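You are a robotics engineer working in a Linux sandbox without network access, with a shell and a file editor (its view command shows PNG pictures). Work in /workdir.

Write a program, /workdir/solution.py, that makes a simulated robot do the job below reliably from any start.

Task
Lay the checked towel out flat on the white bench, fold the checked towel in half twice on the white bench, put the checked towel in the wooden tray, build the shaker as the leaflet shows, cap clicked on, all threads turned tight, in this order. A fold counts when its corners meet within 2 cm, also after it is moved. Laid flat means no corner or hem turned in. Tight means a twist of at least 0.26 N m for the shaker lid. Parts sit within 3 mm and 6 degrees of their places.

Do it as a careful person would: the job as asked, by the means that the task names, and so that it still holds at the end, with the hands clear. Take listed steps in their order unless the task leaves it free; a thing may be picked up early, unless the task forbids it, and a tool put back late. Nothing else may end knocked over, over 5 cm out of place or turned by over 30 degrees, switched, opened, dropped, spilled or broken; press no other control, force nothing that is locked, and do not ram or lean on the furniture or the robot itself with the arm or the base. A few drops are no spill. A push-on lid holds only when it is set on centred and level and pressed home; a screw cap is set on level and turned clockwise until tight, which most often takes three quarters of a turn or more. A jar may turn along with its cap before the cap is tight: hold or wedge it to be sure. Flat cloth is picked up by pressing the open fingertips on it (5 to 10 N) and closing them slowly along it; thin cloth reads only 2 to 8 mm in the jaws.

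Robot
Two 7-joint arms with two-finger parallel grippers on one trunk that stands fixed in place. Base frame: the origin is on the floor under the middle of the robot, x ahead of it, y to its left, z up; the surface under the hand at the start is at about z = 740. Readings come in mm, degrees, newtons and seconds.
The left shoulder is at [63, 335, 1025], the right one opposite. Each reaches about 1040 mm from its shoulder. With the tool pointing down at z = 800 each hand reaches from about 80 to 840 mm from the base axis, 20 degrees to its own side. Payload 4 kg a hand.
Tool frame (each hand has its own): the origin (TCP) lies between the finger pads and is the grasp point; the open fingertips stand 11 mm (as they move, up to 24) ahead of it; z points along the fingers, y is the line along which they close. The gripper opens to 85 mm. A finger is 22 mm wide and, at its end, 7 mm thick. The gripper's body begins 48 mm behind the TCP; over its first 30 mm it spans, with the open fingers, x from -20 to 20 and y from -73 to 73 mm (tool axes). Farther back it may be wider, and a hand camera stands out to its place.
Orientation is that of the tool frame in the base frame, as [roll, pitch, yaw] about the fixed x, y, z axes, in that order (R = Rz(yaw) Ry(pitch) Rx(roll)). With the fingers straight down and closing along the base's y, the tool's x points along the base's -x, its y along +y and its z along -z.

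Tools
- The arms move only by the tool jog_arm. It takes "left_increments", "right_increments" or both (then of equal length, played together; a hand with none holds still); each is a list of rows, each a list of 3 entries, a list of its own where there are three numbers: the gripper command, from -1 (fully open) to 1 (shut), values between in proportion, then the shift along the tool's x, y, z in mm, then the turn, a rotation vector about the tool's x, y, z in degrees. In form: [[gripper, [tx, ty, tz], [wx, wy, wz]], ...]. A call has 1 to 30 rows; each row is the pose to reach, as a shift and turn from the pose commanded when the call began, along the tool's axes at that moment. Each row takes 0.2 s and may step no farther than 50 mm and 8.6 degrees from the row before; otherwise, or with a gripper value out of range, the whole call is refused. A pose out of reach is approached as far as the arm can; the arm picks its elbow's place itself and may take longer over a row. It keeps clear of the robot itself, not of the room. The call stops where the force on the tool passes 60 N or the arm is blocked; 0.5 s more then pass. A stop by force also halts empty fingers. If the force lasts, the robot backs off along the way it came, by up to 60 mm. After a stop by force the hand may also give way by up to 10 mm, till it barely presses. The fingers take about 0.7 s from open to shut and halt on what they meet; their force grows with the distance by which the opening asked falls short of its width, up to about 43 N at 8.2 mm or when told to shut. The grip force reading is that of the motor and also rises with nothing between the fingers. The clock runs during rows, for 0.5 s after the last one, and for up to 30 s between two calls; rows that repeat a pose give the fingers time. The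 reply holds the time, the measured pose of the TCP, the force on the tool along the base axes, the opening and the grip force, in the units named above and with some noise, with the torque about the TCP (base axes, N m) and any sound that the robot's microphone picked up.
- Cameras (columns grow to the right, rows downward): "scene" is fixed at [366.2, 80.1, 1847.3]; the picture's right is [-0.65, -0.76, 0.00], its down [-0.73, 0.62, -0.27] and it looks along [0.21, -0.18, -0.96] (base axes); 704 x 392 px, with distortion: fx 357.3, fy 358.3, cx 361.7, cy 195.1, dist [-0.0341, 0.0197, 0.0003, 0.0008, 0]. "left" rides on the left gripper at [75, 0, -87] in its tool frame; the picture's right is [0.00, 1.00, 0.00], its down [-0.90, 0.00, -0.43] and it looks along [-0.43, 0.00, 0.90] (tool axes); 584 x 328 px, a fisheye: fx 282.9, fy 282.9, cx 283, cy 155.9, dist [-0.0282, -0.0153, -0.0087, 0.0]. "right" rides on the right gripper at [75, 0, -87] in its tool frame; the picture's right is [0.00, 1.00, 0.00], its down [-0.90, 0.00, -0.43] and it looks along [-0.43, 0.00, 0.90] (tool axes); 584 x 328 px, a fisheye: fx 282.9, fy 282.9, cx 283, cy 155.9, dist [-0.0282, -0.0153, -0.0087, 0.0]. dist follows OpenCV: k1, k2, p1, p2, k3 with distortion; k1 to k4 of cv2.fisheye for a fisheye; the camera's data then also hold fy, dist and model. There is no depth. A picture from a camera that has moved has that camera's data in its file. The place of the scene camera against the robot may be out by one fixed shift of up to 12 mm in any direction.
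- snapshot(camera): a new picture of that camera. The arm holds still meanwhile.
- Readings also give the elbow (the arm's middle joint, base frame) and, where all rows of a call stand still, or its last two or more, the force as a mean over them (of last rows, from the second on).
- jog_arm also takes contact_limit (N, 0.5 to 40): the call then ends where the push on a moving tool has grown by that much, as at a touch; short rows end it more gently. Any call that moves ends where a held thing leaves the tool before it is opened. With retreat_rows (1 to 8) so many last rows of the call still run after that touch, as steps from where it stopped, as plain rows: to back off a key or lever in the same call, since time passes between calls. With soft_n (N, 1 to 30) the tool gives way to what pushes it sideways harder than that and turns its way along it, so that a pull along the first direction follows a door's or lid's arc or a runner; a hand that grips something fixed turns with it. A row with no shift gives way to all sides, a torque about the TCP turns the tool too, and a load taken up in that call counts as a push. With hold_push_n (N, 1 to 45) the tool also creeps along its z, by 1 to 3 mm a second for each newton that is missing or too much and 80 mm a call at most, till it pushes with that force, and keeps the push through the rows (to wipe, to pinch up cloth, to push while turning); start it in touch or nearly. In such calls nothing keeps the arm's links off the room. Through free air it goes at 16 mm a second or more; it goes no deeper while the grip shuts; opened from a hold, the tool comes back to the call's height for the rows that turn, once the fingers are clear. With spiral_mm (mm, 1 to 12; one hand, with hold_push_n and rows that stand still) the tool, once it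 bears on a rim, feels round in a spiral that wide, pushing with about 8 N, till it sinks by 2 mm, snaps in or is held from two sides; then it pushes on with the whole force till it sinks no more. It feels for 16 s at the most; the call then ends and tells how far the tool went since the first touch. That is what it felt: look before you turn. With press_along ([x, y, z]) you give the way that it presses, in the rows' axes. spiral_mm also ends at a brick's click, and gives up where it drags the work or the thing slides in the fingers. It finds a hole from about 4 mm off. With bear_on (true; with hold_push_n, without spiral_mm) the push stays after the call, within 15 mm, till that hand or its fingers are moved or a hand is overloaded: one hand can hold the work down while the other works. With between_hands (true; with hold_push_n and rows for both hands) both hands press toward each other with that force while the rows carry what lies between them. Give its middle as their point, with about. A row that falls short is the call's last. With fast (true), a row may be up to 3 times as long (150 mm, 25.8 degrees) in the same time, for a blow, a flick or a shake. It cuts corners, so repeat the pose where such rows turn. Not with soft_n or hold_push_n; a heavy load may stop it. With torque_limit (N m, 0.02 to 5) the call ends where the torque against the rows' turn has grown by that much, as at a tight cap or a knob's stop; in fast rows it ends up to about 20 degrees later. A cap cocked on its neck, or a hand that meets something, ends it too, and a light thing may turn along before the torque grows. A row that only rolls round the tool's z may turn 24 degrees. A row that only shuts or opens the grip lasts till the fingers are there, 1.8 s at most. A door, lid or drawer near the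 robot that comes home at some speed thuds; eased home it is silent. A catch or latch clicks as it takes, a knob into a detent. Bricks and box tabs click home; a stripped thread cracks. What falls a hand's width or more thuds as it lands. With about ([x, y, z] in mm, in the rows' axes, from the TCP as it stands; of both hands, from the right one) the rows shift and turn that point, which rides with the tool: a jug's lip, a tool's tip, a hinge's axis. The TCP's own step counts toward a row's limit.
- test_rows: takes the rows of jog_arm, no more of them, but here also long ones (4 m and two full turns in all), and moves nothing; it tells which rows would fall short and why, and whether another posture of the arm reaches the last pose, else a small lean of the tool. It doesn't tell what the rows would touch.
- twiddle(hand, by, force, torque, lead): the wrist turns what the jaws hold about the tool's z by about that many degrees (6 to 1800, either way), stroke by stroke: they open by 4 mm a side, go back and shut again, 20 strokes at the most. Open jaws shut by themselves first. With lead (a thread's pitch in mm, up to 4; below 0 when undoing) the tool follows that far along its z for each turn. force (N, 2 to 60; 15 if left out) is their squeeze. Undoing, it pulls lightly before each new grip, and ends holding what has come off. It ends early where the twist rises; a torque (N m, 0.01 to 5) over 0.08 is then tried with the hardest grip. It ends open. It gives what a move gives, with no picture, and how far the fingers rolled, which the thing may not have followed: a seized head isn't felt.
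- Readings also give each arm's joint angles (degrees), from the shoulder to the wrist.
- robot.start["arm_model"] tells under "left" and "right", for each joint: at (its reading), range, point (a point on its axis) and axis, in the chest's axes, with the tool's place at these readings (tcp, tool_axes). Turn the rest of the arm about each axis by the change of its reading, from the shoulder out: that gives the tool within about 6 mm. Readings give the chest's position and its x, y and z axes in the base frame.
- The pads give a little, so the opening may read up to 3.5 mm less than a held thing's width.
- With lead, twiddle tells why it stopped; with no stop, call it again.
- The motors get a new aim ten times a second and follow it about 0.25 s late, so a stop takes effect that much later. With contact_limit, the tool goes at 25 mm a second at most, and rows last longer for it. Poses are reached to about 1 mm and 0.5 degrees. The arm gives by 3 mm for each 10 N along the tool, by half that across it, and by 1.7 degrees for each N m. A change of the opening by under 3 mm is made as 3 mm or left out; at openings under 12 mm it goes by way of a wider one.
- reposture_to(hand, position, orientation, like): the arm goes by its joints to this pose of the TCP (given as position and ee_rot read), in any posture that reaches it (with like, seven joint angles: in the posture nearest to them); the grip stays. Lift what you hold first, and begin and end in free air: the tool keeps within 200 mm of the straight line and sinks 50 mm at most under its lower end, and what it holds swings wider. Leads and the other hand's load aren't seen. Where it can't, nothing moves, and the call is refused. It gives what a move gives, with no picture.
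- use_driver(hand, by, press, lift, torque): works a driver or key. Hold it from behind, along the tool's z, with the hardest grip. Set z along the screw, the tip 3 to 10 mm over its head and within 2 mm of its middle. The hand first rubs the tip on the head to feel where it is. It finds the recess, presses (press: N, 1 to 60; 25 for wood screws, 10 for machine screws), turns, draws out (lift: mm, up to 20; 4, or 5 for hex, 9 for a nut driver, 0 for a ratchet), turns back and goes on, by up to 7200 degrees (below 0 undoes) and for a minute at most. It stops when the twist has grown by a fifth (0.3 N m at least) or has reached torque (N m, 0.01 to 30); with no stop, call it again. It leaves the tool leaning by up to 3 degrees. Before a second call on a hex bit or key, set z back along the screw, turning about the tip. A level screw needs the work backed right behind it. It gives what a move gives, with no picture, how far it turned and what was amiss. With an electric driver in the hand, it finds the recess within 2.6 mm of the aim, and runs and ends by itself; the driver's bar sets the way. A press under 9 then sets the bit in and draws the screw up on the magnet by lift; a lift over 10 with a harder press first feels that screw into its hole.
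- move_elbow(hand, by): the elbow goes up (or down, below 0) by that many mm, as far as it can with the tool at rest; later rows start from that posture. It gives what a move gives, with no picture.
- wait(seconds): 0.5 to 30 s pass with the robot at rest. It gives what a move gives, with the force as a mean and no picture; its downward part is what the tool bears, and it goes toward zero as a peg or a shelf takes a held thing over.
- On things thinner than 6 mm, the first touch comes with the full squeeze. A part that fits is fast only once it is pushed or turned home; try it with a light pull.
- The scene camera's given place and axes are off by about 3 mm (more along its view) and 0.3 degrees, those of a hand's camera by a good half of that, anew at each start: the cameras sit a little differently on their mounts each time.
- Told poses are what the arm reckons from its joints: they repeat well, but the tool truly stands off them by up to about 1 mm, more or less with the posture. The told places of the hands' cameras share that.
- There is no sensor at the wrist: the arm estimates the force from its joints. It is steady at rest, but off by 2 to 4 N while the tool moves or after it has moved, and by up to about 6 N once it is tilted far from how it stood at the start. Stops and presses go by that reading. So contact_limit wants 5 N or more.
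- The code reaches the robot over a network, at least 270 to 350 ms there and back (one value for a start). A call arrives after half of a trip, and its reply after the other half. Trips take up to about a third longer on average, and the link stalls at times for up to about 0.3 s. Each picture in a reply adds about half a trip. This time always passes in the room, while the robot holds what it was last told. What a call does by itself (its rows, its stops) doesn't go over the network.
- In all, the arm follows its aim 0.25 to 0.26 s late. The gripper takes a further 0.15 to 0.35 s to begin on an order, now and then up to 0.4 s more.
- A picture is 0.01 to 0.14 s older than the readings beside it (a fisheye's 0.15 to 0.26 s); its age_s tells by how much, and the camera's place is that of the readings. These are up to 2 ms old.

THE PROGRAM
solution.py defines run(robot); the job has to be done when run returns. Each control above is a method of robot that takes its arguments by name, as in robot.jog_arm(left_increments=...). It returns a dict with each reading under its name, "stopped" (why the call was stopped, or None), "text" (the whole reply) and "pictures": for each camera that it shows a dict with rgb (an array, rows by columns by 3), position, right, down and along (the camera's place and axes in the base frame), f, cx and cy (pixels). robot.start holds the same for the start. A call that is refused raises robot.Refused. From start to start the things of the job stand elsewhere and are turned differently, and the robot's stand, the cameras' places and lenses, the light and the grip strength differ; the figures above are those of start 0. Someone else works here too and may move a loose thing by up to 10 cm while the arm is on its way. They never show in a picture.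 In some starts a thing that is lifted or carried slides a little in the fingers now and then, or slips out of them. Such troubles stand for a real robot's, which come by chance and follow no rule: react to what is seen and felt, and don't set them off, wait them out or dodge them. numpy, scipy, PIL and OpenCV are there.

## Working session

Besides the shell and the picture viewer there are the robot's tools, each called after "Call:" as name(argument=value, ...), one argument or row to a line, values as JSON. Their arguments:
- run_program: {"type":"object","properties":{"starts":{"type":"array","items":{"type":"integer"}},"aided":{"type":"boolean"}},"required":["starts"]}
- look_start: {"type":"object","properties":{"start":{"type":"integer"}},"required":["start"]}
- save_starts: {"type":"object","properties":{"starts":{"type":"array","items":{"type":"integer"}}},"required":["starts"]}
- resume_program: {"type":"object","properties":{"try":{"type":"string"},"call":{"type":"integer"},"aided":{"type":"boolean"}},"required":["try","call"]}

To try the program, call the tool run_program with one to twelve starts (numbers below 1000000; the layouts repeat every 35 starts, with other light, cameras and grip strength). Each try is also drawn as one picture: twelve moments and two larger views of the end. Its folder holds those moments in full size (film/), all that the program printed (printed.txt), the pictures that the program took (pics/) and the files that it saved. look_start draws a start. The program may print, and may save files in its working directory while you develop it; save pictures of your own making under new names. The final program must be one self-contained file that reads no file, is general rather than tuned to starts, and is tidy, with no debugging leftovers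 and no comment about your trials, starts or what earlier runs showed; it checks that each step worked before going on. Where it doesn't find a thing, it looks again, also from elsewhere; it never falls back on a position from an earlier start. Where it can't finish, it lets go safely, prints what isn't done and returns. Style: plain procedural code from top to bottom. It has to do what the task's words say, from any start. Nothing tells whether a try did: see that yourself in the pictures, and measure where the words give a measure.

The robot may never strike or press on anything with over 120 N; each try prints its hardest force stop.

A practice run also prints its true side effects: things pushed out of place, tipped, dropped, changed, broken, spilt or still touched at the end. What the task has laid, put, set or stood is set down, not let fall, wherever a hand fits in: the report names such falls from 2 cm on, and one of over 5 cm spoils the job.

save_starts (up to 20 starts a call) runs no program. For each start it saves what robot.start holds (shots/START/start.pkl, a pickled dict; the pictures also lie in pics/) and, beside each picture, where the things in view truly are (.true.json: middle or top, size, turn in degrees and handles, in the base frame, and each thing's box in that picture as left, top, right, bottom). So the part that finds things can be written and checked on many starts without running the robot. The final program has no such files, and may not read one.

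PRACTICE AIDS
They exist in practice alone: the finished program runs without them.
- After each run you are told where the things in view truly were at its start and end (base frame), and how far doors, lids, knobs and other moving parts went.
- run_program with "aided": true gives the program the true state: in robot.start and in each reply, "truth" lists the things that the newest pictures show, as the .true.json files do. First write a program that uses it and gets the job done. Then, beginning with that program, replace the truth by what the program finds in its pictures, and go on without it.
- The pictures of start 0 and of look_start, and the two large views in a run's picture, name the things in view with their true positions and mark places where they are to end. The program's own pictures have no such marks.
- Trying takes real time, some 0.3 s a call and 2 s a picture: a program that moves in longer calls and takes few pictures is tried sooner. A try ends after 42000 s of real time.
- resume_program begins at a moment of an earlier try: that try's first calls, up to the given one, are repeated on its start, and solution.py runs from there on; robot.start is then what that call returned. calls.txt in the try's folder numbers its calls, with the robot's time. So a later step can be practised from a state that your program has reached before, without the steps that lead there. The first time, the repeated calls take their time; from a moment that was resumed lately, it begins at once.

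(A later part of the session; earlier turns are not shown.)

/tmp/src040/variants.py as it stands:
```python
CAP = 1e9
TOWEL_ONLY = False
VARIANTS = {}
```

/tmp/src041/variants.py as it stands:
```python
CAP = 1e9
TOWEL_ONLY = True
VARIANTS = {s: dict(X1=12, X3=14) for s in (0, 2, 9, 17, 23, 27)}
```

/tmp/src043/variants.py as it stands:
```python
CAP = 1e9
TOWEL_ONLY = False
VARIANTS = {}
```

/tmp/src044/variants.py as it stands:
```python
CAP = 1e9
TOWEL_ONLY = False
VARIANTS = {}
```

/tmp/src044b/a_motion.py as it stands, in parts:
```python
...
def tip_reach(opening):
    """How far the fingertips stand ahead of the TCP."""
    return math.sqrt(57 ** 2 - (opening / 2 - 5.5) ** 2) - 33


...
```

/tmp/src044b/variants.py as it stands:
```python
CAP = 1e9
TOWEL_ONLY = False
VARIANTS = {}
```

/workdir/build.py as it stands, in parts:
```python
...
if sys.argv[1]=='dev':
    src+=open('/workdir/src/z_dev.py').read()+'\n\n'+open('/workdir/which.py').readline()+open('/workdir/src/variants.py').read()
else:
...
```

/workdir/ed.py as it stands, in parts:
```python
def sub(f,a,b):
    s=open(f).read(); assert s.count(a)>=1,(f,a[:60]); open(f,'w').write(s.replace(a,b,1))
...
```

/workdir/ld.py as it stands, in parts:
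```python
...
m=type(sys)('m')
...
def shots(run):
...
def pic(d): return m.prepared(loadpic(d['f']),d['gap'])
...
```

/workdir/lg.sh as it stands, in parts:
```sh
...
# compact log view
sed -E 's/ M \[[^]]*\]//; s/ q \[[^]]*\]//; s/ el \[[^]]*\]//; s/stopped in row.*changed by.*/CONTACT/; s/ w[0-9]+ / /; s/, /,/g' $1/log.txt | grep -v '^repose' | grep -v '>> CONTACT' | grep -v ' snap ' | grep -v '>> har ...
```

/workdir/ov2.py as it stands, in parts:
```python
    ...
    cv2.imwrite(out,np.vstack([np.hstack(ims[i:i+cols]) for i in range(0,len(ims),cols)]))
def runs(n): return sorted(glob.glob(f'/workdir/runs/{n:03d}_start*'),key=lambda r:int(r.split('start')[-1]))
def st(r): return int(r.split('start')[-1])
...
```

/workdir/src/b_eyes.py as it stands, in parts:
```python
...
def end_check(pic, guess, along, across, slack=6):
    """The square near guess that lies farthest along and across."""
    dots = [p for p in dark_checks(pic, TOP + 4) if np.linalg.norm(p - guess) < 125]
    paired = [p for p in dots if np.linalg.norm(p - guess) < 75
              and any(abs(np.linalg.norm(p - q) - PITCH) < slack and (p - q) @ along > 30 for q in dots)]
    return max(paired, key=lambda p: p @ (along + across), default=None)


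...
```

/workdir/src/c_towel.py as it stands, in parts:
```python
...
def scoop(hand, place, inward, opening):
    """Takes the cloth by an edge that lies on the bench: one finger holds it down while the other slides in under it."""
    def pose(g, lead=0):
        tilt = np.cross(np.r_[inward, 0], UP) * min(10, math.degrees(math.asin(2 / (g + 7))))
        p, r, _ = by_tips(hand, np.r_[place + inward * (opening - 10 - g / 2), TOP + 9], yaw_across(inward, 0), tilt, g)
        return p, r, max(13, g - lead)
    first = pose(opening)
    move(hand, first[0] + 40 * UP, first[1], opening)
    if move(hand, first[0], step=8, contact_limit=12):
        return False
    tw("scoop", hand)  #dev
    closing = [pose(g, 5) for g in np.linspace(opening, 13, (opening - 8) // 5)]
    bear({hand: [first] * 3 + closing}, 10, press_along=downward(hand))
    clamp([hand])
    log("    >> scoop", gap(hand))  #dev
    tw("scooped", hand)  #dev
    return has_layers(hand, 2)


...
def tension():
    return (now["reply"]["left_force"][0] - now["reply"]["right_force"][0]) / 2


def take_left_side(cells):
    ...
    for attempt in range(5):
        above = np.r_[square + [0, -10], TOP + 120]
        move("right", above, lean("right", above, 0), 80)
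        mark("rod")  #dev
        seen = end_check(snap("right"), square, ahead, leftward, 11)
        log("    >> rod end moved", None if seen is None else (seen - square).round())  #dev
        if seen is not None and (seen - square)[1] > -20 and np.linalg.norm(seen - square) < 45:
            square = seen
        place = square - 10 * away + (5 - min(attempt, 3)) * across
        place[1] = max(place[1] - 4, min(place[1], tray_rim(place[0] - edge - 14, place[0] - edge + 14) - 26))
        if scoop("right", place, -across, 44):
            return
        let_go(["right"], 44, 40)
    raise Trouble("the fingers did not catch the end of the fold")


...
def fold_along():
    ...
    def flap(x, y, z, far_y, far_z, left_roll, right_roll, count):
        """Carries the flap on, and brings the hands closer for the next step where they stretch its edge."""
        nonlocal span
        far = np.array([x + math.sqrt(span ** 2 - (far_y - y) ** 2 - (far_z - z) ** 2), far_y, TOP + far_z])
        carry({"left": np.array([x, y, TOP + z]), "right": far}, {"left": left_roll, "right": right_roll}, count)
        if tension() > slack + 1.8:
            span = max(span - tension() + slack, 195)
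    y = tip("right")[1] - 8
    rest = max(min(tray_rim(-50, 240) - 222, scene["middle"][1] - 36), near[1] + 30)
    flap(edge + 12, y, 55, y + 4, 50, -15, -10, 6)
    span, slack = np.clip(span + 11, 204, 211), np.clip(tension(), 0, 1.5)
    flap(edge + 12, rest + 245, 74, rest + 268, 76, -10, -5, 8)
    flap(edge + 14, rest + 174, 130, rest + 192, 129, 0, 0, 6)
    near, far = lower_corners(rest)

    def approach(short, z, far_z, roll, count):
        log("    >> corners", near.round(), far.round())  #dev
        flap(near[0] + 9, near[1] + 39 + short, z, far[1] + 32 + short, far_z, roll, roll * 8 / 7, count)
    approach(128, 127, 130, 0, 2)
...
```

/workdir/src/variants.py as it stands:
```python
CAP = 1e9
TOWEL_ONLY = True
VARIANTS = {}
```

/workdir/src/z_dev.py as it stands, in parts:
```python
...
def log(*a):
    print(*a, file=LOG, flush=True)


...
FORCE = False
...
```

View /tmp/v.png

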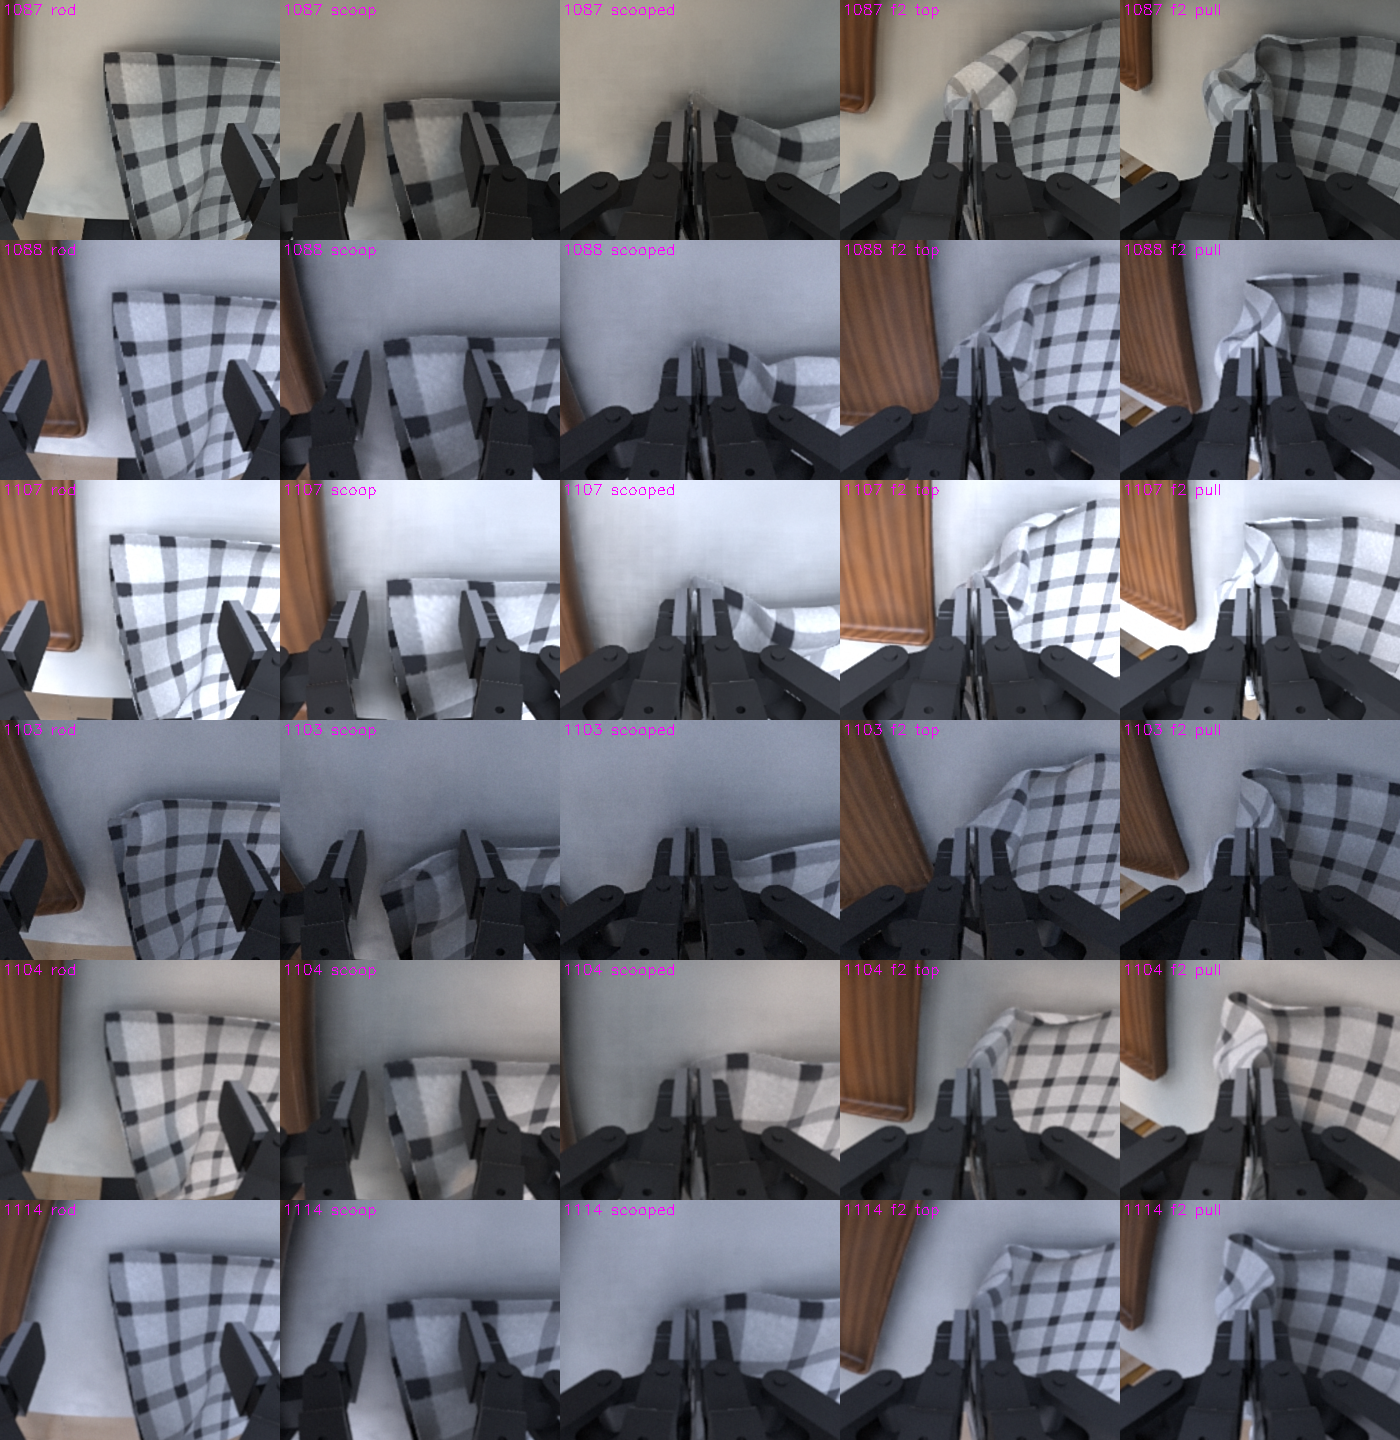

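```bash
cd /workdir; cat > /tmp/p6.py <<'E'
import sys;sys.path.insert(0,'/workdir')
from ov2 import *
import ast
from scipy.spatial.transform import Rotation as R
from multiprocessing import Pool
def f(r):
    S=shots(r);L=open(r+'/log.txt').read().split('\n')
    a=[d for d in S if d['tag']=='scoop'];b=[d for d in S if d['tag']=='scooped'];rod=[d for d in S if d['tag']=='rod']
    if not a or not b or 'T' not in a[-1]: return
    a,b,rod=a[-1],b[-1],rod[-1]
    P={};ten=[];lp=None
    for l in L:
        k=re.match(r'(\d+) t \S+ (\w) (\[.*?\]) (\[.*?\]) F (\[.*?\]) gap (\S+)',l)
        if k:
            v=[np.array(ast.literal_eval(x),float) for x in k.groups()[2:5]]+[float(k[6])]
            if k[2]=='r': P[int(k[1])]=v
            else: lp=v
            if 'flap/carry' in l and k[2]=='r': ten.append((lp[2][0]-v[2][0])/2)
    tip=lambda v:v[0]+m.tip_reach(v[3])*R.from_euler('xyz',v[1],degrees=True).as_matrix()[:,2]
    p0=P[a['n']-1];p1=P[a['n']+1];p2=P[max(n for n in P if n<b['n'])]
    t0,t1,t2=tip(p0),tip(p1),tip(p2)
    sq=m.end_check(pic(rod),t0[:2]+[10,5],np.array([1.,0]),np.array([0,1.]),11)
    if sq is None or len(ten)<3: return
    dB=(b['T']-a['T'])[1]
    g=[l for l in L if '>> scoop' in l][-1].split()[-1]
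    return (max(ten[1:3])-ten[0],f"{r.split('/')[-1].replace('_start',':'):9} ten {ten[0]:4.1f} {ten[1]:4.1f} {ten[2]:4.1f} gap {g} dB {dB[0]:3.0f},{dB[1]:3.0f} tip {t0[0]:.0f},{t0[1]:4.0f} sq-tip {sq[0]-t0[0]:3.0f},{sq[1]-t0[1]:3.0f} sq-B {sq[0]-a['T'][1,0]:.0f} rot {p0[1][0]%360-180:.0f},{p0[1][1]:.0f},{p0[1][2]:.0f} move {t1[0]-t0[0]:4.1f},{t1[1]-t0[1]:5.1f},{t1[2]-740:4.1f} g{p1[3]:.0f} F {p1[2].round().tolist()} idle {p0[2][2]:.0f}")
with Pool(8) as p: O=[o for o in p.map(f,[r for n in map(int,sys.argv[1].split(',')) for r in runs(n)]) if o]
for o in sorted(O): print(o[1])
E
python3 /tmp/p6.py 40,41,43,44
```

```text
040:1042  ten  1.5  0.4  0.0 gap 2.4 dB   4,  7 tip 564, 107 sq-tip  11,  7 sq-B 206 rot -2,0,-1 move  1.5,-13.5, 3.6 g15 F [2.0, -1.0, 0.0] idle -2
041:27    ten  0.6  0.2 -0.3 gap 4.5 dB   3,  5 tip 572, 110 sq-tip  10,  7 sq-B 218 rot -2,0,-1 move  0.9,-10.5, 0.7 g14 F [-0.0, 5.0, 11.0] idle 1
043:1056  ten -0.1 -1.0 -0.5 gap 2.9 dB   3,  4 tip 520,  62 sq-tip  10,  6 sq-B 225 rot -2,0,-2 move  0.2,-12.1, 1.9 g13 F [-0.0, 0.0, 8.0] idle -2
040:1047  ten  0.4  0.3 -0.3 gap 2.3 dB   4,  4 tip 570, 114 sq-tip  11,  8 sq-B 219 rot -2,0,-1 move  2.5, -9.8, 1.8 g14 F [-1.0, 4.0, 12.0] idle 1
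040:1038  ten  0.5  0.6  0.2 gap 2.4 dB   1,  6 tip 527, -41 sq-tip  11,  7 sq-B 223 rot -3,0,-2 move  2.8,-11.8, 1.3 g11 F [0.0, 1.0, 11.0] idle 1
043:1074  ten  1.0  1.2  0.7 gap 3.0 dB   4,  5 tip 471,  12 sq-tip  10,  6 sq-B 221 rot -2,0,-2 move  1.0,-12.7, 1.3 g13 F [0.0, 2.0, 10.0] idle 2
043:1055  ten  0.6  0.9  0.1 gap 2.4 dB   3,  5 tip 572,   5 sq-tip  10,  7 sq-B 222 rot -2,0,-1 move  2.0,-12.3, 1.8 g12 F [-1.0, 3.0, 12.0] idle 2
043:1062  ten  0.0  0.4  0.2 gap 2.5 dB   3,  6 tip 519,  58 sq-tip  11,  7 sq-B 212 rot -2,0,-1 move  2.8,-10.6, 1.3 g11 F [0.0, 2.0, 10.0] idle 2
041:2     ten  1.0  0.9  1.5 gap 2.5 dB   3,  7 tip 565, -39 sq-tip  11,  7 sq-B 211 rot -2,0,0 move  3.1,-14.5, 0.4 g12 F [-3.0, 2.0, 13.0] idle 2
041:1     ten -0.0  0.3  0.5 gap 2.4 dB   2,  4 tip 575,  64 sq-tip  11,  8 sq-B 224 rot -2,0,-1 move  1.7,-12.4, 2.0 g12 F [-3.0, 4.0, 9.0] idle 1
041:23    ten -0.2  0.3 -0.2 gap 2.9 dB   3,  5 tip 517, -43 sq-tip  11,  8 sq-B 214 rot -2,0,-2 move  1.5,-11.4, 2.1 g14 F [0.0, 3.0, 8.0] idle -0
041:17    ten  1.5  2.1  0.6 gap 2.4 dB   3,  4 tip 416, -43 sq-tip  11,  7 sq-B 218 rot -2,0,0 move  1.2,-12.9, 1.3 g12 F [-0.0, 2.0, 10.0] idle 1
041:9     ten  0.8  1.4  1.3 gap 2.7 dB   5, 10 tip 473, -45 sq-tip  11,  7 sq-B 223 rot -2,0,-2 move  1.6,-12.2, 1.2 g12 F [1.0, 2.0, 8.0] idle 1
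040:1022  ten  0.8  1.4  1.1 gap 4.0 dB   3,  6 tip 514,  53 sq-tip  11,  7 sq-B 211 rot -2,0,-1 move  2.0,-10.9, 1.6 g14 F [-1.0, 1.0, 8.0] idle 1
044:1114  ten -0.8 -0.4 -0.2 gap 2.9 dB   2,  6 tip 569, 112 sq-tip  10,  7 sq-B 215 rot -2,0,-2 move  0.6,-12.2, 1.6 g12 F [1.0, 1.0, 12.0] idle 2
040:1016  ten -0.2  0.5 -0.0 gap 3.7 dB   3,  3 tip 569,  61 sq-tip  10,  8 sq-B 209 rot -2,0,-1 move  1.8,-11.3, 1.6 g13 F [0.0, 2.0, 9.0] idle 1
040:1029  ten  0.6  1.2  1.0 gap 3.1 dB   4, 10 tip 466,  59 sq-tip  10,  7 sq-B 220 rot -2,0,0 move  1.1,-11.4, 1.6 g13 F [1.0, 3.0, 8.0] idle 1
040:1043  ten  0.1  0.6  0.8 gap 3.2 dB   4,  7 tip 515,   2 sq-tip  10,  7 sq-B 214 rot -2,0,-1 move  2.3,-11.6, 1.3 g11 F [-1.0, 4.0, 12.0] idle 1
041:21    ten  0.6  1.0  1.4 gap 2.7 dB   3,  4 tip 518,   1 sq-tip   9,  7 sq-B 214 rot -2,0,1 move  0.4,-10.6, 1.5 g12 F [0.0, 5.0, 9.0] idle 0
043:1081  ten  0.8  0.2  1.6 gap 2.9 dB   3,  5 tip 519,  19 sq-tip  11,  7 sq-B 219 rot -2,0,-2 move  2.5,-11.9, 1.6 g13 F [-1.0, 4.0, 10.0] idle 0
044:1103  ten -0.6  0.3 -0.1 gap 2.8 dB   6,  8 tip 583, 103 sq-tip  -8,-32 sq-B 217 rot -2,0,-2 move  0.7, -9.2, 1.4 g14 F [1.0, 3.0, 8.0] idle -1
040:1037  ten -0.6 -1.4  0.3 gap 4.0 dB   3,  5 tip 518,  31 sq-tip  10, 10 sq-B 211 rot -2,0,-1 move  0.7, -9.7, 1.9 g14 F [-0.0, 3.0, 10.0] idle 1
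040:1030  ten -0.5  0.5 -0.7 gap 2.5 dB   4,  8 tip 570,   7 sq-tip  10,  6 sq-B 216 rot -2,0,-3 move  0.7,-11.7, 1.3 g12 F [-0.0, 4.0, 10.0] idle 1
040:1040  ten -0.6  0.5 -0.4 gap 2.7 dB   2,  5 tip 566,   5 sq-tip  10, 11 sq-B 213 rot -2,0,-1 move  1.1,-12.6, 1.1 g13 F [-3.0, 3.0, 8.0] idle -2
043:1084  ten  0.3  0.8  1.3 gap 2.8 dB   8,  8 tip 573, 116 sq-tip  11,  7 sq-B 228 rot -2,0,-2 move  1.9,-10.4, 1.5 g12 F [-0.0, 2.0, 12.0] idle 2
044:1101  ten -0.8 -0.1  0.3 gap 2.9 dB   2,  5 tip 518,   6 sq-tip  10,  7 sq-B 212 rot -2,0,1 move  1.4,-11.6, 1.5 g12 F [1.0, 4.0, 9.0] idle 1
044:1119  ten  1.0  1.4  2.0 gap 2.5 dB   9, 10 tip 576, 107 sq-tip  10,  7 sq-B 233 rot -2,0,0 move  1.5,-11.3, 1.1 g15 F [-0.0, 2.0, 10.0] idle 1
041:20    ten -0.3  0.8  0.3 gap 3.2 dB   3,  5 tip 422,   7 sq-tip  10,  8 sq-B 224 rot -2,0,-2 move  0.1,-12.9, 2.0 g12 F [0.0, 5.0, 8.0] idle -0
043:1054  ten  0.0  0.6  1.4 gap 3.5 dB   3,  9 tip 521,  59 sq-tip  10,  6 sq-B 217 rot -2,0,-2 move  1.4,-11.5, 1.4 g12 F [0.0, 2.0, 10.0] idle -0
044:1094  ten -0.8 -0.6  0.6 gap 2.3 dB   2,  5 tip 471, -36 sq-tip  11,  7 sq-B 223 rot -2,0,-2 move  0.9,-13.4, 1.5 g13 F [-0.0, 2.0, 10.0] idle 1
041:32    ten -0.4 -1.0  1.2 gap 4.7 dB   3,  5 tip 566, 107 sq-tip  10,  7 sq-B 210 rot -2,0,-1 move  1.6,-12.2, 1.1 g11 F [2.0, 4.0, 10.0] idle 0
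040:1036  ten  1.1  2.2  2.9 gap 3.3 dB   4,  4 tip 524,  -2 sq-tip  11,  9 sq-B 230 rot -2,0,-1 move  1.3,-11.6, 1.5 g14 F [-2.0, 3.0, 12.0] idle 1
044:1104  ten -0.4  0.3  1.3 gap 2.3 dB   2,  5 tip 524,  11 sq-tip  10,  8 sq-B 223 rot -2,0,-1 move  1.8,-10.8, 1.4 g14 F [1.0, 2.0, 9.0] idle 0
044:1115  ten -1.0  0.8  0.8 gap 2.8 dB   3,  4 tip 422,  59 sq-tip  10,  8 sq-B 222 rot -2,0,-2 move  0.2,-10.3, 1.3 g14 F [0.0, 1.0, 11.0] idle 1
040:1015  ten -0.6  1.0  1.9 gap 2.7 dB   5,  6 tip 520,  52 sq-tip  10,  7 sq-B 224 rot -2,0,0 move  1.2,-12.5, 1.5 g14 F [0.0, 4.0, 9.0] idle -0
043:1076  ten  0.6  2.8  3.4 gap 3.1 dB   5,  4 tip 566,   7 sq-tip  10,  8 sq-B 209 rot -2,0,0 move  0.4,-10.8, 1.1 g13 F [-2.0, 3.0, 10.0] idle 1
043:1058  ten  0.3  2.5  3.5 gap 3.9 dB   4,  9 tip 568,  55 sq-tip  11,  7 sq-B 221 rot -2,0,-2 move  1.3,-10.3, 1.3 g14 F [1.0, 4.0, 9.0] idle 1
043:1083  ten -0.6  2.1  2.9 gap 3.6 dB   4,  8 tip 568, -42 sq-tip  10,  8 sq-B 210 rot -2,0,-1 move  2.3,-10.0, 1.4 g13 F [-2.0, 3.0, 8.0] idle -0
044:1087  ten  0.9  4.2  4.4 gap 3.2 dB   7, 11 tip 569, -40 sq-tip  10,  8 sq-B 214 rot -2,0,-2 move  1.4, -9.3, 1.5 g14 F [-3.0, 6.0, 10.0] idle 0
044:1098  ten -0.3  3.5  2.8 gap 3.1 dB   5, 11 tip 470,  66 sq-tip  10,  8 sq-B 211 rot -2,0,-2 move -0.3,-11.7, 1.1 g12 F [-2.0, 3.0, 10.0] idle 1
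043:1052  ten  0.0  3.4  4.5 gap 4.7 dB   3,  7 tip 572, -45 sq-tip  10,  7 sq-B 216 rot -2,0,-3 move  0.9, -9.6, 2.1 g14 F [-0.0, 4.0, 12.0] idle 3
044:1107  ten -0.6  4.3  4.5 gap 2.9 dB   8, 15 tip 523,  39 sq-tip  11,  7 sq-B 216 rot -2,0,-1 move  1.7,-11.8, 1.1 g13 F [-1.0, 1.0, 10.0] idle 2
041:0     ten -0.4  3.4  5.0 gap 2.7 dB   8,  6 tip 522,  62 sq-tip  11,  8 sq-B 220 rot -2,0,0 move  2.0,-10.8, 1.6 g14 F [0.0, 3.0, 10.0] idle 3
043:1077  ten -1.2  2.4  4.2 gap 2.7 dB   4,  9 tip 576, 108 sq-tip  11,  6 sq-B 228 rot -2,0,-1 move  0.4,-12.7, 0.9 g11 F [-1.0, 1.0, 10.0] idle -0
044:1088  ten -0.5  3.6  5.5 gap 2.4 dB   8, 12 tip 572,  43 sq-tip  10,  7 sq-B 211 rot -2,0,-2 move  0.8,-12.6, 1.2 g12 F [1.0, 3.0, 9.0] idle 1
041:14    ten  0.7  5.7  7.8 gap 2.4 dB   8, 11 tip 469,  58 sq-tip  10,  7 sq-B 212 rot -2,0,0 move  0.6,-10.9, 0.8 g12 F [-1.0, -0.0, 10.0] idle 0
041:28    ten  1.4  6.9  9.4 gap 3.6 dB   3,  2 tip 516,   3 sq-tip  10, 11 sq-B 204 rot -2,0,-2 move  1.5,-13.6, 1.3 g12 F [-1.0, -1.0, 8.0] idle -1
```

```bash
cd /workdir; python3 - <<'E'
import sys;sys.path.insert(0,'/workdir')
from ed import *
sub(C,'place = square - 10 * away + (5','place = square - 3 * away + (5')
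sub(C,'np.clip(span + 11, 204, 211)','np.clip(span + 11, 211, 218)')
sub(C,'max(span - tension() + slack, 195)','max(span - tension() + slack, 202)')
open('/workdir/src/variants.py','w').write('CAP = 1e9\nTOWEL_ONLY = True\nVARIANTS = {s: dict(FORCE=True) for s in (17, 27, 9, 23)}\n')
E
python3 build.py dev; python3 /tmp/names.py | grep -v unused; rm -rf /tmp/src046; cp -r src /tmp/src046
```

```text
UNDEF cap_trial CAPS
1916 lines, longest 5734
```

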